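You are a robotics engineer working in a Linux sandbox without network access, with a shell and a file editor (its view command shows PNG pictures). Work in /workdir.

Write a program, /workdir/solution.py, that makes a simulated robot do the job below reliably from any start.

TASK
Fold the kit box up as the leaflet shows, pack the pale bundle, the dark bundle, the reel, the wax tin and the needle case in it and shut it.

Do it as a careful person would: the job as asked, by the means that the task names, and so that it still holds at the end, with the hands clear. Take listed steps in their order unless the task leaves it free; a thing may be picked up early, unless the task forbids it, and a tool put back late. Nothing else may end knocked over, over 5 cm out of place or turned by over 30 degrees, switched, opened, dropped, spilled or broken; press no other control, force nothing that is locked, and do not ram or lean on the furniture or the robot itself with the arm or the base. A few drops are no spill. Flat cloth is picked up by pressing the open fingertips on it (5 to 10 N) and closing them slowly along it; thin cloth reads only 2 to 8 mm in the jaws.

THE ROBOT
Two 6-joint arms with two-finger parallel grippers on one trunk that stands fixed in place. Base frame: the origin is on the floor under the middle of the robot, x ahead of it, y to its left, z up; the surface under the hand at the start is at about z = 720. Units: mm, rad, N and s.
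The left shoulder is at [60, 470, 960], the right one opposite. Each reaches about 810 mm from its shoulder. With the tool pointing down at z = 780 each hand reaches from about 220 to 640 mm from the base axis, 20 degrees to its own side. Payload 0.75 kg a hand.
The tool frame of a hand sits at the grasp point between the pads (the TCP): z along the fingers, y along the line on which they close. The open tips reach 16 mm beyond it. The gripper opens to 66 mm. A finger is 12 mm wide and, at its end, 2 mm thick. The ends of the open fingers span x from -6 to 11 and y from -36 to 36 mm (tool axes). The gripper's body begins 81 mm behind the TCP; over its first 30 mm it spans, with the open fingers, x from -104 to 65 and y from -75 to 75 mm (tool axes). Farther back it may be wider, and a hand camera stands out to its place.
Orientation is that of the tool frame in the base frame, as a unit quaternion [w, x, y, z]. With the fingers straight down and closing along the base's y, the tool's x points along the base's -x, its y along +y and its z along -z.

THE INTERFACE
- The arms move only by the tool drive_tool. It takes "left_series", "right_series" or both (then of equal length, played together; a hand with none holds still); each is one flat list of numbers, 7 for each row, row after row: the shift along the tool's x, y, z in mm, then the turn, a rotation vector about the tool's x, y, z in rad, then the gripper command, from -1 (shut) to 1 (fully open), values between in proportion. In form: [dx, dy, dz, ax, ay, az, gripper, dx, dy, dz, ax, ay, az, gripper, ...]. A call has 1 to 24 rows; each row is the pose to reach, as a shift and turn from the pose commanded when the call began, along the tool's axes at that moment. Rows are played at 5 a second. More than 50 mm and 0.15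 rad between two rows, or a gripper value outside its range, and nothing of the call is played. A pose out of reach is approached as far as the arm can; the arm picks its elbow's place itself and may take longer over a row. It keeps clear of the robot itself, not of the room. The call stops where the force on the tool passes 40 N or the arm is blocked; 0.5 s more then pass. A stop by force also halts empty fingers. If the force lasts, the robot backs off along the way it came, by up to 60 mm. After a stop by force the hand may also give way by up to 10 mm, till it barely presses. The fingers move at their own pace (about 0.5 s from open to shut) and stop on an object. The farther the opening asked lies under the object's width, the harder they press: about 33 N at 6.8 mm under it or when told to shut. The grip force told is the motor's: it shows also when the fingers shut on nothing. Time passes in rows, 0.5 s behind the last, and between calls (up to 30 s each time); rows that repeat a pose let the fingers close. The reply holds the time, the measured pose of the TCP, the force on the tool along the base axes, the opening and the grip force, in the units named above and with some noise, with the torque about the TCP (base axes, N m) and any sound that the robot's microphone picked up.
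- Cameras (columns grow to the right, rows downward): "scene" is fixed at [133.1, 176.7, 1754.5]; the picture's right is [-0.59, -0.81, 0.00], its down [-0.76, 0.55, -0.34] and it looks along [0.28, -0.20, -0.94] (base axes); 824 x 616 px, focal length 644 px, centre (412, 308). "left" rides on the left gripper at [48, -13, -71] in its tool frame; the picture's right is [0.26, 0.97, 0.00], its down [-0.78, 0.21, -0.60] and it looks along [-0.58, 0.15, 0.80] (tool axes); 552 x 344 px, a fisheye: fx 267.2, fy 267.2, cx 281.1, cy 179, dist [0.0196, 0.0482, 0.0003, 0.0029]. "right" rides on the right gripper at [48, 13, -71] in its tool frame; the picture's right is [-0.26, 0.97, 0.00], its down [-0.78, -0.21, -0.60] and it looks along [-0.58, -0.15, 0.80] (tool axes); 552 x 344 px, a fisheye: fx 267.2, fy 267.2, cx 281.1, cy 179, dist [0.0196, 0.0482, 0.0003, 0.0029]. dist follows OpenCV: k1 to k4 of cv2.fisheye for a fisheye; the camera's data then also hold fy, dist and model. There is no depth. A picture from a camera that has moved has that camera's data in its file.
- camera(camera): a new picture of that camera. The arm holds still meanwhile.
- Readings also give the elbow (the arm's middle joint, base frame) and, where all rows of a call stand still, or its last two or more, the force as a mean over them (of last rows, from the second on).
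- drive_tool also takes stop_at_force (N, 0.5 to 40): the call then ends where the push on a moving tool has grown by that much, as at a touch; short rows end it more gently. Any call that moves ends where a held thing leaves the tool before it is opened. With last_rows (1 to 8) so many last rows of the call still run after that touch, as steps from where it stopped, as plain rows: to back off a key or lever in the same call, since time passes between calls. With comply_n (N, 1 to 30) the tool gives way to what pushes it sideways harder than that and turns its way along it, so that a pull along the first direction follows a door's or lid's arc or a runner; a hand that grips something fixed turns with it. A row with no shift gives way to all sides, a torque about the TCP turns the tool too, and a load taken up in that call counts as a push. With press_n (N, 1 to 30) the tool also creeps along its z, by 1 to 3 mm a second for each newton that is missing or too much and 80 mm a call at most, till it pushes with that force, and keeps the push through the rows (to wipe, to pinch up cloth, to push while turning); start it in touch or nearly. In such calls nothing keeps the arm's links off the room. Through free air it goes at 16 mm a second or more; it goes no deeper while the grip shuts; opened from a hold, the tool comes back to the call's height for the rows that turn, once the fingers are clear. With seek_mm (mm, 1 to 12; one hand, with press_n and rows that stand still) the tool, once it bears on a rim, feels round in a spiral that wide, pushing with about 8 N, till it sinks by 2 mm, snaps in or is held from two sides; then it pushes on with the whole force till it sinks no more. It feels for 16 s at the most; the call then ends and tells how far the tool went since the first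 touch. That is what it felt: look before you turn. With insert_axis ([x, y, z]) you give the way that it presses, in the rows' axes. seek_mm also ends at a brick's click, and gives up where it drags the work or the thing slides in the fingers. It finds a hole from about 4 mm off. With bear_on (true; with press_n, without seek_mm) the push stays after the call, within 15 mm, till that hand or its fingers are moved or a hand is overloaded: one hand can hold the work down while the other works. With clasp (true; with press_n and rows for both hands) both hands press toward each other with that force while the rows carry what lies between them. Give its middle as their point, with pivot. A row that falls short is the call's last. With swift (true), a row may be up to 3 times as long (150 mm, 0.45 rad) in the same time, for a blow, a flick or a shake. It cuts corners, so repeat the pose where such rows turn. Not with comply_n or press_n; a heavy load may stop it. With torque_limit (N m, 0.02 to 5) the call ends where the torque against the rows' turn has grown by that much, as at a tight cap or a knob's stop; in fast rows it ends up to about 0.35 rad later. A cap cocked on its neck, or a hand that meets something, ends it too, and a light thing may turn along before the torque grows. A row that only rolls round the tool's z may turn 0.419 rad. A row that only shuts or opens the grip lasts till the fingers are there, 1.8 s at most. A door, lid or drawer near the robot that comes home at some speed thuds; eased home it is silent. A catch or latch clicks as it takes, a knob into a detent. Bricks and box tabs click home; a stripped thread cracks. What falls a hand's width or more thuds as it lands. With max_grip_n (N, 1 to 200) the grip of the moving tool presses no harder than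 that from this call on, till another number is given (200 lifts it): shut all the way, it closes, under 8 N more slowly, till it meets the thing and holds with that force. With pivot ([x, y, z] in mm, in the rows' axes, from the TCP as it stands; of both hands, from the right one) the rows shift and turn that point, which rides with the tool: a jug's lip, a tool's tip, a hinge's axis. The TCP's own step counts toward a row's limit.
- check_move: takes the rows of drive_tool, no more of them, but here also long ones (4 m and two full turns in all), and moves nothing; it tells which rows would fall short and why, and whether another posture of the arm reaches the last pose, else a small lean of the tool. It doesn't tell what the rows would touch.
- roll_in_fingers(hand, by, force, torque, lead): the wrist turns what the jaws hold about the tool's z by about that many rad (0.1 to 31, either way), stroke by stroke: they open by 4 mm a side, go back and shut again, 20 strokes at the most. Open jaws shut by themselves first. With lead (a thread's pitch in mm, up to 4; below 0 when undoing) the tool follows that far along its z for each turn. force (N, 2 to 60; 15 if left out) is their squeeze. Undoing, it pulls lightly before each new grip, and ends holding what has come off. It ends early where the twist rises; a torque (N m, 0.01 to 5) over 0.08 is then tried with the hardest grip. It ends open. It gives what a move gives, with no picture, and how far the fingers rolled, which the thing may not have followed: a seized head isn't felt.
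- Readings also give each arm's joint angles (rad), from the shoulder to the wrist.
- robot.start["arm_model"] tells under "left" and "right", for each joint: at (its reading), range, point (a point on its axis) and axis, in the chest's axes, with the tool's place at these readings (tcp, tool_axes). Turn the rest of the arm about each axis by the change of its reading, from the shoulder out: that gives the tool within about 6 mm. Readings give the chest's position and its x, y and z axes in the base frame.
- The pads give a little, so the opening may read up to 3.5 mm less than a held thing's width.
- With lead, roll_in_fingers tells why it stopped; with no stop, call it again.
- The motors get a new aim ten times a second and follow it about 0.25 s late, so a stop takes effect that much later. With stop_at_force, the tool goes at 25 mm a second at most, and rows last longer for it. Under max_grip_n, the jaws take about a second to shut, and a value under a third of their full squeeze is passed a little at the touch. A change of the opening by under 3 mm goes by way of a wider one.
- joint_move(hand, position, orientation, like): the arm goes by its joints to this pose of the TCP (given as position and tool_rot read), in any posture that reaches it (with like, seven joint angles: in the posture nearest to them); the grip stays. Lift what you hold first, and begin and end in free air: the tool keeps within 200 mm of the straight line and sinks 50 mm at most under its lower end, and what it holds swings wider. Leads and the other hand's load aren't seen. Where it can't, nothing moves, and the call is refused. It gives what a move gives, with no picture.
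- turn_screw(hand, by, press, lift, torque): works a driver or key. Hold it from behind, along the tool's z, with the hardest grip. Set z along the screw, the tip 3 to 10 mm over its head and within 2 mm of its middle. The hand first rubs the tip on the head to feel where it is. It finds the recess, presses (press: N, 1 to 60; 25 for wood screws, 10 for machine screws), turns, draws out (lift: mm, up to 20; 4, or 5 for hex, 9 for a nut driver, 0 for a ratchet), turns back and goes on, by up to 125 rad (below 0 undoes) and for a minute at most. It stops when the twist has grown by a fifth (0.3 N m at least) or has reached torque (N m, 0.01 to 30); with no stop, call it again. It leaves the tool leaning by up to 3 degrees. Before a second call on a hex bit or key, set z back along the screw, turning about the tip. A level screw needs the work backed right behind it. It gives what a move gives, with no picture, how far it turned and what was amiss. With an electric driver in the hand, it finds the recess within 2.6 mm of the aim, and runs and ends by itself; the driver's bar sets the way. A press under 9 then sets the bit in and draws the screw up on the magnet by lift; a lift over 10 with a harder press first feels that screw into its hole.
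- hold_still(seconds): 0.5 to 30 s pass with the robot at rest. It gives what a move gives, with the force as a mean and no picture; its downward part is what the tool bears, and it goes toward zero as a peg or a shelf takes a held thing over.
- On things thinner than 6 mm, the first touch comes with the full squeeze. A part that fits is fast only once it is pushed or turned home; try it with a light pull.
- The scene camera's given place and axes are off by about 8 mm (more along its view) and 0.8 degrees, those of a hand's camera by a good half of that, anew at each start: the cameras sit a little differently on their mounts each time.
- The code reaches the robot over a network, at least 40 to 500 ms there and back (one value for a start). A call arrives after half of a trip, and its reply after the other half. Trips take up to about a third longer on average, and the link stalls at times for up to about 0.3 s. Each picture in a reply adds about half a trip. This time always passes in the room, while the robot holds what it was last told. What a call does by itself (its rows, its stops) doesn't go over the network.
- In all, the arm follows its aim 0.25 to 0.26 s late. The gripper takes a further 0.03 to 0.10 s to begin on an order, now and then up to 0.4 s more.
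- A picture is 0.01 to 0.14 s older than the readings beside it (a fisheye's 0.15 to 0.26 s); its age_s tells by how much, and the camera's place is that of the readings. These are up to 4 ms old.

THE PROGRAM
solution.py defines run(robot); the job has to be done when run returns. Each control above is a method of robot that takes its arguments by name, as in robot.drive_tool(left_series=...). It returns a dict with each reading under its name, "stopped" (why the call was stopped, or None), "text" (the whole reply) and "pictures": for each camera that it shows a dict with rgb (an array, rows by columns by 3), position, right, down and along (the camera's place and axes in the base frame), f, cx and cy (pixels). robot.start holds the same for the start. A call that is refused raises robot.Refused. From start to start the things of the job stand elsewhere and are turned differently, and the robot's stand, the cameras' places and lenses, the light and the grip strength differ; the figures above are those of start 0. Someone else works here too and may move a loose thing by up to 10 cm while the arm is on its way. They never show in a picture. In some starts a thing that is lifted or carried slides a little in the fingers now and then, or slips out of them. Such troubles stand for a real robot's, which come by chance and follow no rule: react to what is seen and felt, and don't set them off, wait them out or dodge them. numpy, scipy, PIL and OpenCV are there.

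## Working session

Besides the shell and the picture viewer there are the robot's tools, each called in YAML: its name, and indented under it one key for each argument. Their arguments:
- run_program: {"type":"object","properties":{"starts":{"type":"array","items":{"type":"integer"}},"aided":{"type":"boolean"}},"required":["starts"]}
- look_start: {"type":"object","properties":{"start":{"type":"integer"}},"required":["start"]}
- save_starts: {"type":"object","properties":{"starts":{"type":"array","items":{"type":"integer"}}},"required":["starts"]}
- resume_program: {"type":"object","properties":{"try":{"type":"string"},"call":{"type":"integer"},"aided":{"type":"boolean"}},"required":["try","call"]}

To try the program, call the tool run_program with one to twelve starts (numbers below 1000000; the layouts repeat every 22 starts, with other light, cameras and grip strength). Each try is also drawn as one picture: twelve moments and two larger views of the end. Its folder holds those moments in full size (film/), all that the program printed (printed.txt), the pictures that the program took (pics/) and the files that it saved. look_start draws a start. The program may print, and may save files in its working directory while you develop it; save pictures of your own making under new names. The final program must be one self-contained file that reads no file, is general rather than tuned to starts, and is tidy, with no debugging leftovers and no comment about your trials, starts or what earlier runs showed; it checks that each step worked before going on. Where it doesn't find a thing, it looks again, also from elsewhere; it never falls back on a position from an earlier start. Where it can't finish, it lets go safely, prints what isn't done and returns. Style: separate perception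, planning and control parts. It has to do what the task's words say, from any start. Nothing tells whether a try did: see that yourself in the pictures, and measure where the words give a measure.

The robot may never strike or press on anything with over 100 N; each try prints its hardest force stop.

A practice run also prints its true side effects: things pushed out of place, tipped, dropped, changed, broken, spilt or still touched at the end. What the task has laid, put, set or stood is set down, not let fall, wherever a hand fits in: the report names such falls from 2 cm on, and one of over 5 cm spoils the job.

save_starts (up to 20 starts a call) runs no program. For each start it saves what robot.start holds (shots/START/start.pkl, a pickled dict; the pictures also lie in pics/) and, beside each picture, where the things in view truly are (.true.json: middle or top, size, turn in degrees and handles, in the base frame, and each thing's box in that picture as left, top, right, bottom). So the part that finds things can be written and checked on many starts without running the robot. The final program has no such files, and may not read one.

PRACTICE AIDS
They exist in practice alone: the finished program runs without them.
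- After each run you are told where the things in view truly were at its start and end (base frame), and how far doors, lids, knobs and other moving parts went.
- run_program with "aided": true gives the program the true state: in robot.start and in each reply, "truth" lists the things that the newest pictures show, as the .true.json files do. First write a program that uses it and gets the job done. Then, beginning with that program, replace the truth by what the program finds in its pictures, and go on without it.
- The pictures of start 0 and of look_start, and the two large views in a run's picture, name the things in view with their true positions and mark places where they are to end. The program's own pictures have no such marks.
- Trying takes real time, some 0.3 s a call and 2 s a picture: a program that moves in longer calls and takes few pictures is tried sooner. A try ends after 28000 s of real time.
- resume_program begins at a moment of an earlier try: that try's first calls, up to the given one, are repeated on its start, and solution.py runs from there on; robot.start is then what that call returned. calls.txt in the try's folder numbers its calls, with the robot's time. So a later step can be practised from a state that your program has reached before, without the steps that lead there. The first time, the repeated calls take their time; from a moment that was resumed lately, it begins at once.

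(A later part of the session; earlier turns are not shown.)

```bash
cd /workdir && cat src/70_control.py src/80_fold.py
```

```text
# ======================================================================================
# Control: driving the arms
# ======================================================================================

Aim = namedtuple("Aim", "joints opening push")


class Drive:
    """One arm's commands. Its joints sag and stick, so each command leads the angles that are wanted."""

    SAG = np.radians(vec(0, 0.142, 0.12, 0, 0, 0))
    FRICTION = np.radians(vec(0.1, 0.3, 0.48, 0.2, 0.25, 0.22))
    LOAD_FRICTION = np.radians(vec(0, 0.075, 0, 0, 0, 0))
    STIFFNESS = vec(60, 300, 300, 40, 50, 30)

    def __init__(self, arm, joints):
        self.arm = arm
        self.aim = Aim(joints, OPEN, NO_PUSH)
        self.command, self.known = None, False
        self.sense = np.zeros(6)
        self.trim = np.zeros((2, 6))

    def advance(self, goal):
        """The believed tool pose to command so that the arm comes to the next aim."""
        self.sense = np.clip(self.sense + (goal.joints - self.aim.joints) / np.radians(0.03), -1, 1)
        self.aim = goal
        frames = self.arm.links(goal.joints)
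        weight = self.arm.weight(frames)
        lead = (0.85 * self.sense * (self.FRICTION + self.LOAD_FRICTION * abs(weight)) - self.SAG * weight
                + (self.trim[1] * (1 + self.sense) + self.trim[0] * (1 - self.sense)) / 2
                + self.arm.torques(frames, carry(frames[-1], TIP), goal.push) / self.STIFFNESS)
        return self.arm.links(goal.joints + lead)[-1]

    def lose_track(self, joints, tool):
        """After a stop the command lies about where the tool is."""
        self.aim, self.command, self.known = Aim(joints, self.aim.opening, NO_PUSH), tool, False

    def learn(self, joints, gain):
        """Take up what a free move fell short by."""
        short = self.aim.joints - joints
        self.trim = np.clip(self.trim + gain * short * np.array([self.sense < -0.9, self.sense > 0.9]), -0.012, 0.012)


class Rig:
    """Both arms, moved in the room's true coordinates."""

    def __init__(self, robot):
        self.robot, self.reply, self.room = robot, robot.start, Room()
        self.arms = {hand: Arm(hand, robot.start) for hand in HANDS}
        self.drives = {hand: Drive(arm, arm.solve(reported_pose(self.reply, hand))) for hand, arm in self.arms.items()}

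    def joints(self, hand):
        return self.arms[hand].solve(reported_pose(self.reply, hand), self.drives[hand].aim.joints)

    def tool(self, hand):
        """Where the tool is."""
        return self.arms[hand].true_tool(self.joints(hand))

    def goal(self, hand):
        """Where the tool was last sent."""
        return self.arms[hand].true_tool(self.drives[hand].aim.joints)

    def lag(self, hand):
        return carry(self.tool(hand), TIP) - carry(self.goal(hand), TIP)

    def width(self, hand):
        return self.reply[hand + "_grip_width"]

    def anchor(self, hand):
        """Make the commanded pose known: rows are relative to it, and a stop changes it."""
        drive = self.drives[hand]
        command = drive.advance(drive.aim._replace(joints=self.joints(hand), push=NO_PUSH))
        x, y, z, w = Rotation.from_matrix(command[:3, :3]).as_quat().tolist()
        self.reply = self.robot.joint_move(hand=hand, position=command[:3, 3].tolist(), orientation=[w, x, y, z],
                                           like=list(self.reply[hand + "_joint angles"]))
        drive.command, drive.known = command, True

    def play(self, aims, **options):
        """Play each hand's aims, five a second; tells whether all were played."""
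        rows = self._commands(aims)
        for first in range(0, len(rows), 24):
            series = {hand + "_series": [] for hand in aims}
            for hand in aims:
                drive, origin = self.drives[hand], inverse(self.drives[hand].command)
                for drive.command, opening in (row[hand] for row in rows[first:first + 24]):
                    step, grip = origin @ drive.command, np.clip(2 * opening / OPEN - 1, -1, 1)
                    series[hand + "_series"] += np.r_[step[:3, 3], rotation_vector(step[:3, :3]), grip].tolist()
            self.reply = self.robot.drive_tool(**series, **options)
            if self.reply["stopped"] or "short by" in self.reply["text"]:
                for hand in aims:
                    self.drives[hand].lose_track(self.joints(hand), reported_pose(self.reply, hand))
                return False
        return True

    def _commands(self, aims):
        """Each row's commanded pose and opening for each hand; rows that would step too far are split."""
        last, rows = {hand: self.drives[hand].command for hand in aims}, []
        for k in range(max(len(series) for series in aims.values())):
            goals = {hand: series[min(k, len(series) - 1)] for hand, series in aims.items()}
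            steps = {hand: inverse(last[hand]) @ self.drives[hand].advance(goal) for hand, goal in goals.items()}
            parts = 1 + int(max(max(np.linalg.norm(step[:3, 3]) / 47, np.linalg.norm(rotation_vector(step[:3, :3])) / 0.14)
                                for step in steps.values()))
            rows += [{hand: (last[hand] @ part_of(steps[hand], (part + 1) / parts), goals[hand].opening) for hand in aims}
                     for part in range(parts)]
            last = {hand: rows[-1][hand][0] for hand in aims}
        return rows

    def line(self, hand, *steps):
        """Aims along straight lines through the steps."""
        arm, aims = self.arms[hand], [self.drives[hand].aim]
        for step in steps:
            last = aims[-1]
            previous = arm.true_tool(last.joints)
            start, shift = carry(previous, TIP), carry(step.tool, TIP) - carry(previous, TIP)
            rotation = rotation_vector(previous[:3, :3].T @ step.tool[:3, :3])
            opening = last.opening if step.opening is None else step.opening
            count = 1 + int(max(np.linalg.norm(shift) / step.pace, np.linalg.norm(rotation) / min(0.11, step.pace / 60),
                                np.linalg.norm(step.push - last.push) / 9))
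            for share in np.arange(1, count + 1) / count:
                axes = previous[:3, :3] @ spin(rotation * share)
                aims.append(Aim(arm.joints_for(pose(axes, start + shift * share - axes @ TIP), aims[-1].joints),
                                last.opening + (opening - last.opening) * share,
                                last.push + (step.push - last.push) * share))
        return aims[1:]

    def swing(self, hand, postures, opening):
        """Aims along straight lines in joint space."""
        arm, joints = self.arms[hand], [self.drives[hand].aim.joints]
        for posture in postures:
            tools = [arm.links(q)[-1] for q in np.linspace(joints[-1], posture, 13)]
            steps = [inverse(a) @ b for a, b in zip(tools, tools[1:])]
            rows = max(max(np.linalg.norm(step[:3, 3]) / 32, np.linalg.norm(rotation_vector(step[:3, :3])) / 0.1)
                       for step in steps)
            joints += list(np.linspace(joints[-1], posture, int(12 * rows) + 2)[1:])
        return [Aim(q, opening, NO_PUSH) for q in joints[1:]]

    def move(self, hand, *steps, **options):
        return self.play({hand: self.line(hand, *steps)}, **options)

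    def accept(self, hand):
        """Take where a hand has got to as where it was sent."""
        self.drives[hand].aim = self.drives[hand].aim._replace(joints=self.joints(hand))

    def body(self, hand):
        last = self.drives[hand].aim
        return self.arms[hand].body(last.joints, last.opening)

    def travel(self, hand, posture, opening=None):
        """Go through free air to a posture."""
        if not self.drives[hand].known:
            self.anchor(hand)
        last = self.drives[hand].aim
        opening = last.opening if opening is None else opening
        route = plan_route(self.arms[hand], last.joints, posture, opening, self.room, self.body(other(hand)))
        return self.play({hand: self.swing(hand, route, opening)})

    def approach(self, hand, tool, opening, height=70.0, gap=8.0):
        """Come from above to hover `gap` mm over a pose."""
        self.travel(hand, self.arms[hand].joints_for(raised(tool, height)), opening)
        self.move(hand, Step(raised(tool, gap), pace=16))
        self.settle(hand)

    def rise(self, hand, height=70.0):
        self.move(hand, Step(raised(self.tool(hand), 6), pace=6), Step(raised(self.tool(hand), height)))

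    def retire(self, hand):
        self.travel(hand, resting_posture(self.arms[hand]))

    def settle(self, hand, within=0.7):
        """Bring a free hand to where it was sent."""
        drive = self.drives[hand]
        for _ in range(4):
            if np.linalg.norm(self.lag(hand)) < within:
                break
            goal, joints = drive.aim, self.joints(hand)
            drive.learn(joints, 0.6)
            drive.aim = goal._replace(joints=joints)
            self.play({hand: [goal, goal]})

    def look(self, camera):
        if camera in HANDS:
            self.play({camera: [self.drives[camera].aim] * 2})
        return View(camera, self.robot.camera(camera=camera)["pictures"][camera])
# ======================================================================================
# Control: folding
# ======================================================================================

class Folder:
    """Works the card with both hands."""

    HOLD, DRAG = 18.0, 12.0

    def __init__(self, rig):
        self.rig = rig

    @property
    def box(self):
        return self.rig.room.box

    @property
    def front_hand(self):
        return "right" if abs(wrap(self.box.place[2])) < 90 else "left"

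    @property
    def lid_hand(self):
        return other(self.front_hand)

    def press(self, hand, step, force):
        """Come down to a step, shut the fingers and stand them on the card."""
        rig = self.rig
        rig.approach(hand, step.tool, step.opening)
        if step.opening:
            rig.move(hand, Step(raised(step.tool, 4), pace=4), *[Step(raised(step.tool, 4), opening=0.0)] * 4, max_grip_n=200)
        rig.move(hand, Step(step.tool, -2 * EZ, pace=4), Step(step.tool, -9 * EZ))
        rig.accept(hand)
        rig.move(hand, Step(raised(rig.tool(hand), -0.3), -force * EZ))

    def on_card(self, hand, x, y):
        return pressing_poses(self.rig.arms[hand], self.box.point(x, y, THICK))

    def drag(self, place, spots=(-40, 200)):
        """Slide the card over the table under a finger of each hand."""
        rig, hands = self.rig, (self.front_hand, self.lid_hand)
        for hand, y in zip(hands, spots):
            self.press(hand, easiest_step(rig.arms[hand], rig.room, self.on_card(hand, 0, y), rig.body(other(hand))), self.DRAG)
        start = self.box.place.copy()
        change = np.r_[place[:2] - start[:2], wrap(place[2] - start[2])]
        count = 2 + int((np.linalg.norm(change[:2]) + 3.5 * abs(change[2])) / 10)
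        aims = {}
        for hand in hands:
            held = inverse(on_table(start)) @ rig.goal(hand)
            tools = [on_table(start + change * share) @ held for share in np.linspace(0, 1, count)]
            aims[hand] = [Aim(rig.arms[hand].joints_for(b), 0.0, 4 * unit(carry(b, TIP) - carry(a, TIP)) - self.DRAG * EZ)
                          for a, b in zip(tools, tools[1:])]
        rig.play(aims)
        for _ in range(4):
            lags = {hand: rig.lag(hand) * (1, 1, 0) for hand in hands}
            if max(np.linalg.norm(lag) for lag in lags.values()) < 5:
                break
            rig.play({hand: [rig.drives[hand].aim._replace(push=rig.drives[hand].aim.push - 0.3 * lag)] * 2
                      for hand, lag in lags.items()})
        rig.play({hand: rig.line(hand, Step(raised(rig.tool(hand), 6), pace=6), Step(raised(rig.tool(hand), 70)))
                  for hand in hands})
        self.box.place[:] = place

    def stroke(self, hand, *steps, **options):
        """Move one hand while the other, which holds the card down, leans against its push."""
        aims, held = self.rig.line(hand, *steps), self.rig.drives[other(hand)].aim
        counter = [held._replace(push=-0.5 * goal.push * (1, 1, 0) - self.HOLD * EZ) for goal in aims]
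        return self.rig.play({hand: aims, other(hand): counter}, **options)

    def follow(self, hand, steps, stages, tag=''):
        """Play a stroke in stages, pushing harder or less hard by how far the hand trails or leads."""
        correction = np.zeros(3)
        for stage in np.array_split(np.arange(len(steps)), stages):
            self.stroke(hand, *[steps[k]._replace(push=steps[k].push + correction) for k in stage])
            self.note(f'{tag} {stage[-1]}', hand)
            correction = np.clip(correction - vec(0.25, 0.25, 0.8) * self.rig.lag(hand), vec(-4, -4, -8), 4)

    def team_up(self, hand, plan, holds, styles=STYLES):
        """Bring one hand over the start of its stroke and the other to one of the holds; gives the stroke's style."""
        rig, arm, holder = self.rig, self.rig.arms[hand], self.rig.arms[other(hand)]
        style = easiest(arm, rig.room, plan, styles)
        for _ in range(2):
            steps = plan(style)
            swept = stroke_body(arm, steps + [step._replace(tool=raised(step.tool, 60)) for step in steps[-1:]])
            hold = easiest_step(holder, rig.room, holds, swept)
            style = easiest(arm, rig.room, plan, styles, stroke_body(holder, [hold._replace(opening=0.0)]))
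        self.tell(style, np.degrees(np.arccos(-hold.tool[2, 2])).round())
        self.press(other(hand), hold, self.HOLD)
        rig.approach(hand, plan(style)[0].tool, plan(style)[0].opening)
        return style

    def let_go(self, hand, opening=None):
        rig, holder = self.rig, other(hand)
        rig.rise(hand, 60)
        self.measure(hand, "floor")
        rig.retire(hand)
        if opening:
            rig.move(holder, *[Step(raised(rig.tool(holder), 2), opening=opening)] * 3)
        rig.rise(holder, 70)
        self.measure(holder, "floor")
        rig.retire(holder)

    def catch_edge(self, hand, style, crease, edge, steps):
        """Slide the outer pad over the table against an edge that lies flat, and carry that along the steps."""
        rig, touch = self.rig, hook_step(style, crease, edge, 0, 0)
        rig.move(hand, hook_step(style, crease, edge, 6, 0, -4 * EZ), hook_step(style, crease, edge, 6, 0, -11 * EZ),
                 max_grip_n=200)
        self.note('down', hand)
        for preload in (8, 11, 12):
            rig.accept(hand)
            self.stroke(hand, Step(shifted(rig.tool(hand), -1.5 * crease.out), -preload * crease.out - 7 * EZ))
            self.note('shove', hand)
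        offset = carry(rig.tool(hand), TIP) - carry(touch.tool, TIP)
        self.tell('offset', offset @ crease.out, offset[2])
        rig.accept(hand)
        self.stroke(hand, *[step._replace(tool=shifted(step.tool, offset)) for step in steps])
        self.note('lifted', hand)
        over = hook_step(style, crease, edge, 10, 30)
        self.stroke(hand, Step(raised(rig.goal(hand), 5), pace=12), over._replace(pace=12))

    def sweep(self, hand, crease, angle, holds, wait=0):
        """Lift a panel by its edge and carry it over to this angle, the other hand holding its neighbour down."""
        edge = crease.at(crease.rest, crease.reach)
        height = max(2, edge[2] - TABLE - 14)
        style = self.team_up(hand, lambda style: [hook_step(style, crease, edge, 6, height)] + [
            sweep_step(style, crease, value) for value in (70, 110, angle)], holds)
        for _ in range(3):
            if crease.rest < 10:
                self.catch_edge(hand, style, crease, crease.at(crease.rest, crease.reach), lift_steps(style, crease, PRELOAD))
                crease.rest = self.measure(hand, crease.name)
        if crease.rest >= 10:
            self.rig.move(hand, hook_step(style, crease, edge, 6, height))
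            self.follow(hand, [sweep_step(style, crease, value) for value in [*np.linspace(crease.rest, angle, 12), *[angle] * 3]], 5)
            for _ in range(wait):
                self.rig.robot.hold_still(seconds=20)
                self.note('held', hand)
            crease.rest = crease.rest_after(angle)
            back = [sweep_step(style, crease, value) for value in np.linspace(angle, crease.rest - 10, 5)[1:]]
            self.stroke(hand, *[step._replace(pace=10) for step in back[:-1]], back[-1]._replace(push=NO_PUSH))
        self.let_go(hand)

    def fold_ear(self, name, overfold):
        """One hand clamps the side wall, the other folds its ear."""
        side, back = PANELS[name].parent, name[0] == "back ear"
        hand, clamped = self.lid_hand if back else self.front_hand, self.box.folded({side: CLAMPED})
        holds = [step for y in (0, 14, 28) for step in clamping_poses(
            Crease(self.box, side), self.box.point(side[1] * SIDE_X, -y if back else y, THICK))]
        self.rig.room.spared = [ear for ear in EARS if ear != name and abs(self.box.folds[ear]) > 12]
        style = self.team_up(hand, lambda style: sum(ear_steps(style, clamped, name, overfold)[:2], []), holds)
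        self.rig.room.spared = ()
        circle, squeeze, retreat = ear_steps(style, clamped, name, overfold)
        self.note('clamped', hand)
        self.follow(hand, circle, 3)
        self.stroke(hand, *squeeze, squeeze[-1], max_grip_n=200)
        self.note('squeezed', hand)
        self.stroke(hand, *retreat)
        self.let_go(hand, 44.0)

    def raise_chain(self, hand, chain, holds):
        crease = Crease(self.box, chain.names[0])
        style = self.team_up(hand, lambda style: [hook_step(style, crease, chain_point(self.box, chain), 6, 2)]
                             + chain_rise_steps(style, self.box, chain), holds)
        for _ in range(3):
            if chain_point(self.box, chain)[2] < TABLE + 10:
                self.catch_edge(hand, style, crease, chain_point(self.box, chain), chain_lift_steps(style, self.box, chain))
                self.measure(hand, chain.names[0])
        edge = chain_point(self.box, chain)
        if edge[2] >= TABLE + 10:
            height = max(2, edge[2] - TABLE - 16)
            self.rig.move(hand, hook_step(style, crease, edge, 10, height + 25), hook_step(style, crease, edge, 6, height))
            steps = chain_rise_steps(style, self.box, chain)
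            self.follow(hand, steps, 3)
            self.stroke(hand, *[step._replace(push=NO_PUSH) for step in steps[-2:-6:-1]])
        self.let_go(hand)

    def roll_over(self):
        hand = self.front_hand
        style = self.team_up(hand, lambda style: roll_over_steps(style, self.box)[0], self.on_card(other(hand), 0, 45))
        over, squeeze, ease = roll_over_steps(style, self.box)
        self.follow(hand, over, 5)
        for step in squeeze:
            self.stroke(hand, *[step] * 3, max_grip_n=200)
            self.note('squeezed', hand)
        self.stroke(hand, *ease)
        self.note('eased', hand)
        seat = ease[-1]._replace(opening=0.0, push=-20 * EZ)
        self.stroke(hand, *[seat._replace(push=ease[-1].push)] * 5, *[seat] * 3, max_grip_n=14)
        self.note('seated', hand)
        self.rig.accept(hand)
        self.stroke(hand, *[Step(self.rig.tool(hand), opening=30.0)] * 3, max_grip_n=200)
        self.note('opened', hand)
        self.let_go(hand)

    def shut_lid(self):
        rig, hand = self.rig, self.lid_hand
        style = easiest(rig.arms[hand], rig.room, lambda style: shutting_steps(style, self.box), SHUTTING_STYLES)
        self.tell(style)
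        steps = shutting_steps(style, self.box)
        before = shifted(steps[0].tool, self.box.way(0, 45))
        rig.approach(hand, before, 0.0, 30, 0)
        for step in steps:
            rig.move(hand, step)
            self.note('lid', hand)
        for push in (self.box.way(0, -3, -5), self.box.way(0, -6, -10)):
            rig.move(hand, steps[-1]._replace(push=push), steps[-1]._replace(push=push))
            self.note('home', hand)
        for height in (4, 12, 30):
            rig.move(hand, Step(raised(steps[-1].tool, height), pace=4))
            self.note('off', hand)
        rig.rise(hand, 60)
        rig.retire(hand)
```

```bash
cd /workdir && cat src/30_arm.py src/60_plan.py
```

```text
# ======================================================================================
# The arms: kinematics, and how the true arm differs from its readings
# ======================================================================================

TIP = vec(3.5, 0.0, 16.0)
OPEN = 66.0
USED_JOINTS = [0, 1, 3, 4, 5, 6]


def reported_pose(reply, hand):
    w, x, y, z = reply[hand + "_tool_rot"]
    return pose(Rotation.from_quat([x, y, z, w]).as_matrix(), reply[hand + "_position"])


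def aim(direction, closing, point, at=TIP):
    """Tool pose with the fingers along `direction`, closing along `closing`, and the tool's point `at` on `point`."""
    z = unit(direction)
    y = unit(closing - z * (z @ closing))
    axes = np.stack([np.cross(y, z), y, z], axis=1)
    return pose(axes, point - axes @ at)


def camera_pose(picture):
    axes = np.stack([picture["right"], picture["down"], picture["along"]], axis=1)
    return pose(Rotation.from_matrix(axes).as_matrix(), picture["position"])


def hand_balls(side):
    """Balls (x, y, z, radius) that cover the shut hand, and how each moves along y per mm of opening."""
    balls = []
    for s in SIGNS:
        for depth, count in ((2, 3), (7, 3), (14, 3), (24, 3), (37, 2), (54, 2), (76, 2)):
            radius = 1.5 + 0.165 * depth
            balls += [(x, s * (0.09 * depth + radius - 0.5), 16 - depth, radius, s / 2)
                      for x in np.linspace(radius - 1.25 - 0.36 * min(depth, 60), 8.25 + 0.2 * depth - radius, count)]
    balls += [(x, y, -96, 16, 0) for x in (-10, 10) for y in np.linspace(-64, 64, 7)]
    balls += [(0, 0, z, 31, 0) for z in (-125, -150, -175, -200)]
    balls += [(x, y, z, 17, 0) for x, z in ((-90, -108), (-72, -118), (-97, -122), (-45, -125)) for y in (-11, 11)]
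    balls += [(54, -13 * side, -78, 13, 0), (36, -13 * side, -92, 12, 0)]
    return np.array(balls)[:, :4], np.array(balls)[:, 4:] * (0, 1, 0, 0)


class Arm:
    """Joints: heading, lean of the upper arm from upright, bend of the elbow, and the wrist's roll, pitch and spin.

    `errors` holds the joints' zero errors (degrees), then a nudge of the shoulder and one of the camera's mount.
    """

    SPREAD = vec(1, 1, 1, 2.5, 2.5, 3, 6, 6, 5, 0.4, 0.4, 0.4, 4, 4, 4, 0.5, 0.5, 0.5)
    TOOL_AXES = pose(np.array([[0, 0, 1], [0, 1, 0], [-1, 0, 0]]))
    LOW = vec(-3.0, -1.55, 0.25, -2.95, 0.2, -2.95)
    HIGH = vec(3.0, 1.36, 2.8, 2.95, 2.1, 2.95)
    MASSES = ((1, (0, 0, 208), 0.79), (2, (105, 0, 0), 0.32), (3, (-48, 0, 0), 0.41), (4, (47, 0, 0), 0.115),
              (5, (90, 0, 15), 0.7))

    def __init__(self, hand, start):
        model = start["arm_model"][hand]
        points = np.array(model["point"])[USED_JOINTS]
        self.side = 1 if hand == "left" else -1
        self.shoulder = points[1] + start["chest position"]
        self.upper, self.fore, self.hand = (np.linalg.norm(a - b) for a, b in (
            (points[2], points[1]), (points[4], points[2]), (points[4], model["tcp"])))
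        self.mount = inverse(reported_pose(start, hand)) @ camera_pose(start["pictures"][hand])
        self.errors = np.zeros(18)
        self.balls, self.spread = hand_balls(self.side)

    def links(self, q):
        """Frames at the six joints and at the tool, as the robot believes them."""
        steps = ((EZ, q[0], self.shoulder), (EY, q[1], 0 * EX), (EY, q[2] - np.pi / 2, self.upper * EZ),
                 (EX, q[3], self.fore * EX), (EY, q[4], 0 * EX), (EX, q[5], 0 * EX))
        frames = list(itertools.accumulate((pose(spin(axis * angle), shift) for axis, angle, shift in steps), np.matmul))
        return frames + [frames[-1] @ pose(position=self.hand * EX) @ self.TOOL_AXES]

    @staticmethod
    def joint_axes(frames):
        return np.array([frame[:3, k] for frame, k in zip(frames, (2, 1, 1, 0, 1, 0))])

    def solve(self, tool, near=None):
        """Joint angles for a believed tool pose; the wrist's pitch is positive unless `near` is closer to its twin."""
        wrist = tool[:3, 3] - self.hand * tool[:3, 2] - self.shoulder
        span = np.linalg.norm(wrist)
        lift, bend = np.arccos(np.clip([
            (self.upper ** 2 + span ** 2 - self.fore ** 2) / (2 * self.upper * span),
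            (span ** 2 - self.upper ** 2 - self.fore ** 2) / (2 * self.upper * self.fore)], -1, 1))
        heading, lean = np.arctan2(wrist[1], wrist[0]), np.arccos(wrist[2] / span) - lift
        m = (spin(EZ * heading) @ spin(EY * (lean + bend - np.pi / 2))).T @ tool[:3, :3] @ self.TOOL_AXES[:3, :3].T
        q = vec(heading, lean, bend, np.arctan2(m[1, 0], -m[2, 0]), np.arccos(np.clip(m[0, 0], -1, 1)),
                np.arctan2(m[0, 1], m[0, 2]))
        if near is None:
            return q
        twins = np.array([q, q * [1, 1, 1, 1, -1, 1] + [0, 0, 0, np.pi, 0, np.pi]])
        twins = near + wrap(twins - near, 2 * np.pi)
        return twins[np.argmin(abs(twins - near).sum(1))]

    def seat(self):
        return pose(position=self.shoulder) @ nudge(self.errors[6:12]) @ pose(position=-self.shoulder)

    def true_links(self, q):
        seat = self.seat()
        return [seat @ frame for frame in self.links(q + np.radians(self.errors[:6]))]

    def true_tool(self, q):
        return self.true_links(q)[-1]

    def true_mount(self):
        return pose(position=self.errors[12:15]) @ self.mount @ nudge(np.r_[0, 0, 0, self.errors[15:]])

    def joints_for(self, tool, near=None):
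        """The readings at which the true tool has this pose."""
        zero = np.radians(self.errors[:6])
        return self.solve(inverse(self.seat()) @ tool, None if near is None else near + zero) - zero

    def margin(self, q):
        """How far (rad) the nearest joint is from the end of its comfortable range."""
        return min((q - self.LOW).min(), (self.HIGH - q).min())

    def body(self, q, opening):
        """Balls (x, y, z, radius) that cover the hand and the forearm."""
        frames, balls = self.true_links(q), self.balls + opening * self.spread
        forearm = np.linspace(frames[4][:3, 3], frames[2][:3, 3], 9)[1:]
        return np.r_[np.c_[carry(frames[-1], balls[:, :3]), balls[:, 3]], np.c_[forearm, np.full(8, 32)]]

    def torques(self, frames, point, force):
        """Joint torques (N m) of a force at a point of the hand."""
        levers = point - np.array([frame[:3, 3] for frame in frames[:6]])
        return (np.cross(levers, force) * self.joint_axes(frames)).sum(1) / 1000

    def weight(self, frames):
        """Joint torques of the arm's own weight."""
        total = np.zeros(6)
        for link, offset, mass in self.MASSES:
            total[:link + 1] += self.torques(frames, carry(frames[link], offset), -9.81 * mass * EZ)[:link + 1]
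        return total

    def true_camera(self, reported):
        """True pose of the hand's camera from the reported one, and its motion per unit of each error."""
        frames = self.true_links(self.solve(reported @ inverse(self.mount)))
        camera = frames[-1] @ self.true_mount()
        turns = np.radians(self.joint_axes(frames))
        joints = np.r_[np.cross([frame[:3, 3] for frame in frames[:6]], turns).T, turns.T]
        seat = twists(pose(position=frames[0][:3, 3]))
        return camera, np.c_[joints, seat, twists(frames[-1])[:, :3], twists(camera)[:, 3:]]


class SceneCamera:
    SPREAD = vec(8, 8, 14, 0.8, 0.8, 0.8)

    def __init__(self):
        self.errors = np.zeros(6)

    def true_camera(self, reported):
        camera = reported @ nudge(self.errors)
        return camera, twists(camera)


# ======================================================================================
# Planning: ways through the room
# ======================================================================================

NO_PUSH = np.zeros(3)
Step = namedtuple("Step", "tool push opening pace", defaults=(NO_PUSH, None, 25.0))


class Room:
    """What the arms have to keep clear of."""

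    def __init__(self):
        self.box, self.spared = None, ()

    def clearance(self, balls):
        x, y, z, radius = balls.T
        stand = np.hypot(np.maximum(x - 175, 0), np.maximum(z - 840, 0))
        leaflet = (585 + 0.4 * (z - TABLE) - x) * 0.93
        gaps = [z - TABLE - 25, stand, leaflet]
        if self.box:
            gaps.append(self.box.distance(balls[:, :3]))
        return np.min(gaps, axis=0) - radius


def gap_between(balls, others):
    gaps = np.linalg.norm(balls[:, None, :3] - others[:, :3], axis=2) - others[:, 3]
    return gaps.min(1) - balls[:, 3]


def resting_posture(arm):
    return arm.joints_for(aim(-EZ, EY, vec(330, 380 * arm.side, 930)))


def plan_route(arm, start, end, opening, room, others, enough=22.0):
    """Postures that lead from `start` to `end`, over and round what is in the way."""
    def clearance(postures):
        balls = np.concatenate([arm.body(q, opening) for q in postures])
        return min(room.clearance(balls).min(), gap_between(balls, others).min())

    def lifted(q, lift):
        return q - vec(0, lift, 0, 0, 0, 0)

    rest, lifts = resting_posture(arm), (0.1, 0.2, 0.35)
    routes = ([[end]] + [[lifted((start + end) / 2, lift), end] for lift in lifts]
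              + [[lifted(start, lift), lifted(end, lift), end] for lift in lifts]
              + [[rest, end]] + [[lifted(start, lift), rest, lifted(end, lift), end] for lift in lifts])
    wanted, gaps = min(enough, clearance([start, end]) - 1), []
    for route in routes:
        gaps.append(clearance(np.concatenate([np.linspace(a, b, 2 + int(abs(a - b).max() / 0.12))
                                              for a, b in zip([start] + route, route)])))
        if gaps[-1] >= wanted:
            break
    return routes[int(np.argmax(gaps))]


def calibration_postures(arm, box, start, count=13):
    """Varied postures that show the flat card to a hand's camera, ordered into a short tour from `start`."""
    random, card = np.random.default_rng(0), on_table(box.place)
    postures = []
    for _ in range(6000):
        tip = carry(card, random.uniform((-120, -190, 60), (120, 300, 170)))
        tilt = turn(EX, random.uniform(-40, 40)) @ turn(EY, random.uniform(-40, 40)) @ turn(EZ, random.uniform(-180, 180))
        tool = aim(-tilt[:, 2], tilt[:, 1], tip)
        eye, ray = carry(tool, arm.mount[:3, 3]), tool[:3, :3] @ vec(-0.35, 0, 0.93)
        spot = carry(inverse(card), eye + ray * (TABLE - eye[2]) / ray[2])
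        body = carry(tool, vec(0, 0, -110))
        if (280 < tip[0] < 540 and 270 < body[0] < 500 and arm.side * body[1] > -150
                and ray[2] < -0.5 and abs(spot[0]) < 90 and -130 < spot[1] < 260):
            q = arm.joints_for(tool)
            if arm.margin(q) > 0.2 and abs(q[3]) < 1.5 and abs(q[5]) < 2.6:
                postures.append(q)
        if len(postures) == 12 * count:
            break
    postures = np.array(postures)
    scaled = postures / postures.std(0)
    chosen = [int(np.argmin(abs(postures - start).sum(1)))]
    while len(chosen) < count:
        chosen.append(int(np.linalg.norm(scaled[:, None] - scaled[chosen], axis=2).min(1).argmax()))
    tour = [chosen.pop(0)]
    while chosen:
        tour.append(chosen.pop(int(abs(postures[chosen] - postures[tour[-1]]).max(1).argmin())))
    return postures[tour]
```

```bash
cd /workdir && cat dev/x.py dev/e14.py dev/e13.py dev/dry.py dev/ed.py dev/tile.py dev/off.py mk.sh; ls runs; ls runs/026_start13 | head -30
```

```text
# ---- experiment helpers ----
import pickle, time, os, glob
np.set_printoptions(precision=1,suppress=True,linewidth=200)
LOG=open('log.txt','w')
def log(*a):
    print(*a,file=LOG);LOG.flush()
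FLAT={'left back ear':(-107.1,111.8),'back wall':(0,112.2),'left side':(-107.2,0),'front wall':(0,-112.2),'wall top':(0,-141.2),'inner wall':(0,-169.6),'right front ear':(107.1,-112.3),'left lid wing':(-96.9,222.7),'lid':(0,219.3),'left front ear':(-107.1,-112.3),'right back ear':(107.1,111.8),'right lid wing':(96.9,222.7),'lid flap':(0,321.6),'right side':(107.2,0),'':(0,0)}
NAMES={'left side':('side',-1),'right side':('side',1),'front wall':'front','wall top':'ridge','inner wall':'inner','back wall':'back','lid':'lid','lid flap':'flap','left front ear':('front ear',-1),'right front ear':('front ear',1),'left back ear':('back ear',-1),'right back ear':('back ear',1),'left lid wing':('wing',-1),'right lid wing':('wing',1),'':'floor'}
def truthbox(T,old=None):
    "Box from a truth dict (true frame); folds not listed are kept from old"
    folds=dict(old.folds) if old else {}
    folds.update({NAMES[n[8:]]:t['now'] for n,t in T.items() if n.startswith('kit box') and 'now' in t})
    F=Box((0,0,0),folds).frames();a=[];b=[]
    for n,t in T.items():
        if n.startswith('kit box') and n[8:] in FLAT:
            k=NAMES[n[8:]];seen={NAMES[m[8:]] for m in T if m.startswith('kit box') and m[8:] in NAMES}|{'floor'};p=k;ok=True
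            while p: ok&=p in seen or abs(folds.get(p,0))<1;p=PANELS[p].parent
            if ok: a.append(carry(F[k],vec(*FLAT[n[8:]],1.25))[:2]);b.append(t['centre'][:2])
    if len(a)<4: return Box(vec(*T['kit box']['centre'][:2],T['kit box']['yaw']),folds)
    a=np.array(a);b=np.array(b);a0=a-a.mean(0);b0=b-b.mean(0)
    y=np.degrees(np.arctan2((a0[:,0]*b0[:,1]-a0[:,1]*b0[:,0]).sum(),(a0*b0).sum()))
    return Box(np.r_[b.mean(0)-turn(EZ,y)[:2,:2]@a.mean(0),y],folds)
def truthplace(T): return truthbox(T).place
def short(k): return k if isinstance(k,str) else ''.join(w[0] for w in k[0].split())+'LR'[k[1]>0]
def folds(b,only=None): return ' '.join(f'{short(k)}={v:.0f}' for k,v in b.folds.items() if abs(v)>1.5 and (only is None or abs(v-only.folds[k])>1))
def truth(rig,cams=('scene',),wait=True):
    T={}
    for c in cams:
        rig.view=rig.look(c) if wait else View(c,rig.robot.camera(camera=c)['pictures'][c]);T.update({t['name']:t for t in rig.robot.last.get('truth',[])})
    return T
def see(rig,tag='',cams=('scene','left','right')):
    "truth into the calibrated frame"
    T=truth(rig,cams);b=truthbox(T,rig.room.box);tp=b.place.copy()
    b.place=np.r_[carry(rig.offset,vec(*tp[:2],0))[:2],tp[2]+np.degrees(rotation_vector(rig.offset[:3,:3])[2])];rig.room.box=b
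    log('##',tag,'t=%d'%rig.reply['time'],'call',rig.robot.count,b.place,folds(b));return T
def show(rig,h,tag=''):
    F=on_table(rig.room.box.place);p=carry(inverse(F),carry(rig.tool(h),TIP));o=other(h)
    log(f'  {tag:8s}',h[0],p,'lag',rig.lag(h)@F[:3,:3],'F',(np.array(rig.reply[h+'_ft_force'])@F[:3,:3]).round().astype(int),'w',rig.width(h),*(['| holder',rig.lag(o)@F[:3,:3]] if rig.drives[o].aim.push[2]<-1 else []),end if (end:=peek(rig,h)) else '')
PEEK=True
def peek(rig,h):
    if not PEEK: return
    T=truth(rig,(h,),False);b=rig.room.box
    s=' '.join(f"{short(NAMES[n[8:]])}={t['now']:.0f}" for n,t in T.items() if n.startswith('kit box') and 'now' in t and abs(t['now']-b.folds[NAMES[n[8:]]])>2)
    k=T.get('kit box');return f"#{rig.robot.count} {s}"+(f" tilt {k['tilt']}" if k and k['tilt'] else '')
Folder.tell=lambda self,*a:log('  ',*a)
Folder.note=lambda self,tag,h:show(self.rig,h,tag)
def save(name,rig,**more):
    st=dict(errors={h:a.errors for h,a in rig.arms.items()},mount={h:a.mount for h,a in rig.arms.items()},drives={h:{**d.__dict__,'arm':None,'aim':tuple(d.aim)} for h,d in rig.drives.items()},
        reply={k:v for k,v in rig.reply.items() if k not in('pictures','truth')},start={k:v for k,v in rig.first.items() if k!='truth'},calls=rig.robot.count,offset=rig.offset,box=rig.room.box.__dict__,scene=rig.scene.errors,**more)
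    st['start']['pictures']={c:{**p,'rgb':None} for c,p in st['start']['pictures'].items()}
    pickle.dump(st,open(name+'.pkl','wb'));log('saved',name,'after call',rig.robot.count)
class Spy:
    def __init__(s,r): s.r=r;s.count=0;s.start=r.start;s.Refused=r.Refused
    def __getattr__(s,n):
        f=getattr(s.r,n)
        def g(**k):
            s.count+=1;s.last=r=f(**k)
            odd=[l for l in r['text'].split('\n') if l and not l.startswith(('stops so far','time','left_','right_','chest','left joints','right joints'))]
            if odd and n!='camera': log('   !!',s.count,n,str(odd)[:170])
            return r
        return g
def load(path,robot):
    sts=[pickle.load(open(f,'rb')) for f in glob.glob('/workdir/runs/'+path+'.pkl')];r=robot.start
    st=min(sts,key=lambda st:abs(st['reply']['time']-r['time'])+sum(np.abs(np.array(st['reply'][h+'_position'])-r[h+'_position']).sum() for h in HANDS))
    robot=Spy(robot);robot.start=st['start'];rig=Rig(robot);rig.first=st['start']
    rig.reply=st['reply'];robot.count=st['calls'];rig.offset=st['offset'];rig.room.box=Box(**st['box']);rig.scene=SceneCamera();rig.scene.errors=st['scene']
    for h in HANDS:
        rig.arms[h].errors=st['errors'][h];d=rig.drives[h];d.__dict__.update(st['drives'][h]);d.arm=rig.arms[h];d.aim=Aim(*d.aim)
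    return rig,st
def begin(robot):
    "anchor, retire, and calibrate or load the stored calibration"
    robot=Spy(robot);rig=Rig(robot);rig.first=robot.start;rig.scene=SceneCamera()
    rig.key=key='%d_%d'%tuple(np.round(robot.start['pictures']['scene']['position'][:2]))
    for h in HANDS: rig.anchor(h)
    rig.play({h:rig.swing(h,[resting_posture(rig.arms[h])],OPEN) for h in HANDS})
    if os.path.exists(f'/workdir/cal/{key}.pkl'):
        st=pickle.load(open(f'/workdir/cal/{key}.pkl','rb'));rig.offset=st['offset'];rig.scene.errors=st['scene']
        for h in HANDS: rig.arms[h].errors=st['errors'][h];rig.drives[h].trim=st['drives'][h]['trim']
        see(rig,'start',('scene',));return rig
    box=rig.room.box=truthbox(truth(rig));t0=box.place.copy()
    cal=Calibration({**rig.arms,'scene':rig.scene},box);cal.add(rig.view)
    for h in HANDS:
        for q in calibration_postures(rig.arms[h],box,rig.joints(h)):
            rig.travel(h,q);rig.drives[h].learn(rig.joints(h),.3);cal.add(rig.look(h))
        rig.retire(h)
    log('cal',[int(v) for v in cal.finish().values()],box.place,t0);rig.offset=on_table(box.place)@inverse(on_table(t0))
    save('cal_'+key,rig);return rig

Folder.measure=lambda self,h,name:(see(self.rig,'measure',(h,)),self.box.folds[name])[1]
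_play=Rig.play;DATA=open('data.pkl','wb')
def play_logged(self,aims,**o):
    ok=_play(self,aims,**o)
    if ok:
        for h in aims:
            d=self.drives[h];q=self.joints(h)
            pickle.dump((self.robot.count,h,self.arms[h].solve(d.command,q),q,d.aim.joints,d.aim.push,d.sense,self.reply[h+'_ft_force'],self.reply[h+'_moment']),DATA)
        DATA.flush()
    return ok
Rig.play=play_logged
def guess(rig,name,v):
    if rig.key=='dry': rig.room.box.folds[name]=v
def run(robot):
    if robot: rig,st=load('024_*/s3',robot);rig.key=''
    else: rig=begin(robot);rig.room.box=Box((390,0,0),{('side',-1):85,('side',1):85,**dict.fromkeys(EARS,90),'front':45,'ridge':10})
    f=Folder(rig)
    for k in range(2):
        if f.box.folds['front']>80: break
        f.roll_over()
        for n in FRONT.names: guess(rig,n,90)
        see(rig,'rolled');save('s4',rig)
    if f.box.folds['front']<80: return
    f.drag(vec(*eval(os.environ.get("TO","(372,-48,0)"))),(-20,200));rig.retire('right');rig.retire('left');see(rig,'dragged');save('s5',rig)
    for name in(('wing',-1),('wing',1),'flap'):
        s=name[1] if name!='flap' else 0
        rig.room.spared=EARS+[w for w in(('wing',-1),('wing',1)) if w!=name and f.box.folds[w]>20]
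        f.sweep('left',Crease(f.box,name),168,[h for x in(0,-25*s) for y in(160,185) for h in f.on_card('right',x,y)],0);guess(rig,name,94);see(rig,'wing',('scene',))
    rig.room.spared=[]
    save('s6',rig)
    f.raise_chain('left',BACK,f.on_card('right',0,-10));guess(rig,'back',50);guess(rig,'lid',9);see(rig,'lid up');save('s7',rig)
    if f.box.folds['back']<30: return
    f.shut_lid();see(rig,'shut');save('s8',rig)
def guess(rig,name,v):
    if rig.key=='dry': rig.room.box.folds[name]=v
def crease(f,name,dx=0,dy=0):
    c=Crease(f.box,name);c.origin=c.origin+f.box.way(dx,dy);return c
def run(robot):
    if robot: rig,st=load('020_*/s1',robot);rig.key=''
    else: rig=begin(robot);rig.room.box=Box((390,0,0),{('side',-1):74,('side',1):76})
    f=Folder(rig)
    for s,angle,wait in((-1,140,2),(1,160,0),(-1,160,0)):
        if f.box.folds['side',s]<84:
            f.sweep('right',crease(f,('side',s),0,-30),angle,f.on_card('left',-45*s,15),wait if robot else 0);see(rig,'side',('scene',))
    for s in SIGNS:
        guess(rig,('side',s),87);guess(rig,('front ear',s),-34);guess(rig,('back ear',s),-34)
    save('s1',rig)
    for end in('front ear','back ear'):
        for s in SIGNS:
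            f.fold_ear((end,s),160);guess(rig,(end,s),90)
    see(rig,'ears',('scene',));save('s2',rig)
    if min(f.box.folds['front ear',s] for s in SIGNS)<60: return
    f.raise_front()
    for n,v in(('front',45),('ridge',15),('inner',3)): guess(rig,n,v)
    see(rig,'front',('scene',));save('s3',rig)
    if f.box.folds['front']<30: return
    f.roll_over();see(rig,'end');save('s4',rig)
# dry run: python3 dev/dry.py e11 ; follows the aims exactly and reports margins
import sys,json
exec(open('/workdir/dev/load.py').read())
exec(open('/workdir/dev/x.py').read().replace("data.pkl","/dev/null").replace("open('log.txt','w')","__import__('sys').stdout"))
class R: count=0;Refused=Exception
W={};rows=[0,0]
def play(self,aims,**o):
    n=max(map(len,aims.values()));rows[0]+=n;rows[1]+=1
    for k in range(n):
        for h,s in aims.items():
            d=self.drives[h];c=d.command;d.command=d.advance(s[min(k,len(s)-1)]);st=inverse(c)@d.command
            W['step']=max(W.get('step',0),np.linalg.norm(st[:3,3])/50,np.linalg.norm(rotation_vector(st[:3,:3]))/.15)
        for h in aims:
            b=self.body(h);a=self.arms[h];q=self.drives[h].aim.joints;m=np.minimum(q-a.LOW,a.HIGH-q)
            for key,v in (('margin'+h[0],(round(float(m.min()),2),int(m.argmin()))),('hands',round(gap_between(b,self.body(other(h))).min())),('room'+h[0],round(self.room.clearance(b[36:]).min()))):
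                W[key]=min(W.get(key,v),v)
    return True
Rig.play=play;Rig.joints=lambda s,h:s.drives[h].aim.joints;Rig.width=lambda s,h:s.drives[h].aim.opening or 55.
def report(tag):
    print(f'{tag:12s}',{k:(round(float(v),2) if k=='step' else v) for k,v in W.items()},'t=%d'%(rows[0]*.2+rows[1]*.75));W.clear()
Folder.note=lambda s,t,h:report('  '+t) if '-v' in sys.argv else None
def begin(robot):
    r=R();r.start=pickle.load(open('/workdir/shots/15/start.pkl','rb'));rig=Rig(r);rig.room.box=Box(eval(os.environ.get('PLACE','(423,-22,-12)')));rig.key='dry'
    for h in HANDS:
        d=rig.drives[h];d.aim=d.aim._replace(joints=resting_posture(rig.arms[h]));d.command=d.advance(d.aim);d.known=True
    return rig
def see(rig,tag='',cams=()): report(tag);return {}
def save(*a,**k): pass
DRY=True
def measure(s,h,n):
    if n!='floor': s.box.folds[n]=16
    return 16
Folder.measure=measure
for e in sys.argv[1].split(','): exec(open(f'/workdir/dev/{e}.py').read())
run(None)
def sub(f,a,b):
    s=open(f).read();assert s.count(a)==1,(f,a,s.count(a));open(f,'w').write(s.replace(a,b))
def between(f,a,b,new):
    s=open(f).read();i=s.index(a);j=s.index(b,i+1) if b else len(s);open(f,'w').write(s[:i]+new+s[j:])
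import sys,cv2,numpy as np,glob,json,os
# tile.py run cols names...   (scene pictures are cropped round --c x,y)
a=sys.argv[1:];c=(400,0);half=260;S=1.0
while a[0].startswith('--'):
    k,v=a[0],a[1];a=a[2:]
    if k=='--c': c=tuple(map(float,v.split(',')))
    if k=='--h': half=float(v)
    if k=='--s': S=float(v)
run=glob.glob(f'/workdir/runs/{int(a[0]):03d}_*')[0];cols=int(a[1]);ims=[]
fs=[]
for n in a[2:]:
    if n in('scene','left','right'): fs+=sorted(glob.glob(f'{run}/pics/*_{n}.png'))[1:]
    elif n=='all': fs+=sorted(glob.glob(f'{run}/pics/*.png'))[3:]
    elif '-' in n:
        lo,hi=map(int,n.split('-'));fs+=[f for f in sorted(glob.glob(f'{run}/pics/*.png')) if lo<=int(os.path.basename(f)[:3])<=hi]
    elif n.isdigit(): fs+=sorted(glob.glob(f'{run}/pics/{int(n):03d}_*.png'))
    else: fs+=sorted(glob.glob(f'{run}/{n}'))
for f in fs:
    im=cv2.imread(f)
    if f.endswith('scene.png'):
        p=json.load(open(f[:-3]+'json'))
        u,v=np.meshgrid(np.linspace(half,-half,int(552*S)),np.linspace(half,-half,int(344*S))*344/552)
        d=np.stack([c[0]+v,c[1]+u,0*u+740],-1)-p['position']
        m=np.stack([p['cx']+p['f']*(d@p['right'])/(d@p['along']),p['cy']+p['f']*(d@p['down'])/(d@p['along'])],-1).astype(np.float32)
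        im=cv2.convertScaleAbs(cv2.remap(im,m[...,0],m[...,1],cv2.INTER_CUBIC),alpha=1.5)
    else: im=cv2.resize(im,(int(552*S),int(344*S)),interpolation=cv2.INTER_AREA if S<1 else cv2.INTER_CUBIC)
    cv2.putText(im,os.path.basename(f)[:-4],(4,14),0,.5,(0,255,255));ims.append(im)
while len(ims)%cols: ims.append(0*ims[0])
cv2.imwrite('/workdir/tmp/a.png',np.vstack([np.hstack(ims[i:i+cols]) for i in range(0,len(ims),cols)]))
exec(open('/workdir/dev/load.py').read())
exec(open('/workdir/dev/x.py').read().replace("open('log.txt','w')","__import__('sys').stdout").replace('data.pkl','/dev/null'))
import glob
def picture(f):
    p=json.load(open(f[:-3]+'json'));p['rgb']=cv2.imread(f)[...,::-1].copy();return p
def view_of(f): return View(f[:-4].split('_')[-1],picture(f))
def state(path):
    st=pickle.load(open(glob.glob('/workdir/runs/'+path+'.pkl')[0],'rb'))
    class R: start=st['reply'];Refused=Exception
    rig,st=load(path,R);rig.cameras={**rig.arms,'scene':rig.scene};return rig,st
def eye_of(rig,v): return rig.cameras[v.camera].true_camera(v.reported)[0]
#!/bin/bash
# mk.sh experiment [state.pkl]
cd /workdir
{ for f in src/*.py; do cat $f; echo; echo; done; cat dev/x.py
if [ -n "$2" ]; then python3 -c "
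import sys,base64,zlib
print('import base64,zlib;STATE=pickle.loads(zlib.decompress(base64.b64decode(%r)))'%base64.b64encode(zlib.compress(open(sys.argv[1],'rb').read())))" $2; fi
for e in ${1//,/ }; do cat dev/$e.py; done; } > solution.py
python3 -m py_compile solution.py
002_start1
004_start6
005_start15
006_start14
006_start15
006_start9
007_start15
007_start9
008_start15
009_start15
010_start15
011_start15
012_start15
013_start15
014_start15
015_start15
016_start15
017_start15
018_start14
018_start15
018_start6
018_start9
019_start13
019_start15
019_start18
019_start7
020_start13
020_start15
020_start18
020_start7
021_start13
022_start13
023_start13
024_start13
025_start13
026_start13
calls.txt
data.pkl
film
film.png
log.txt
pics
printed.txt
s4.pkl
solution.py
```

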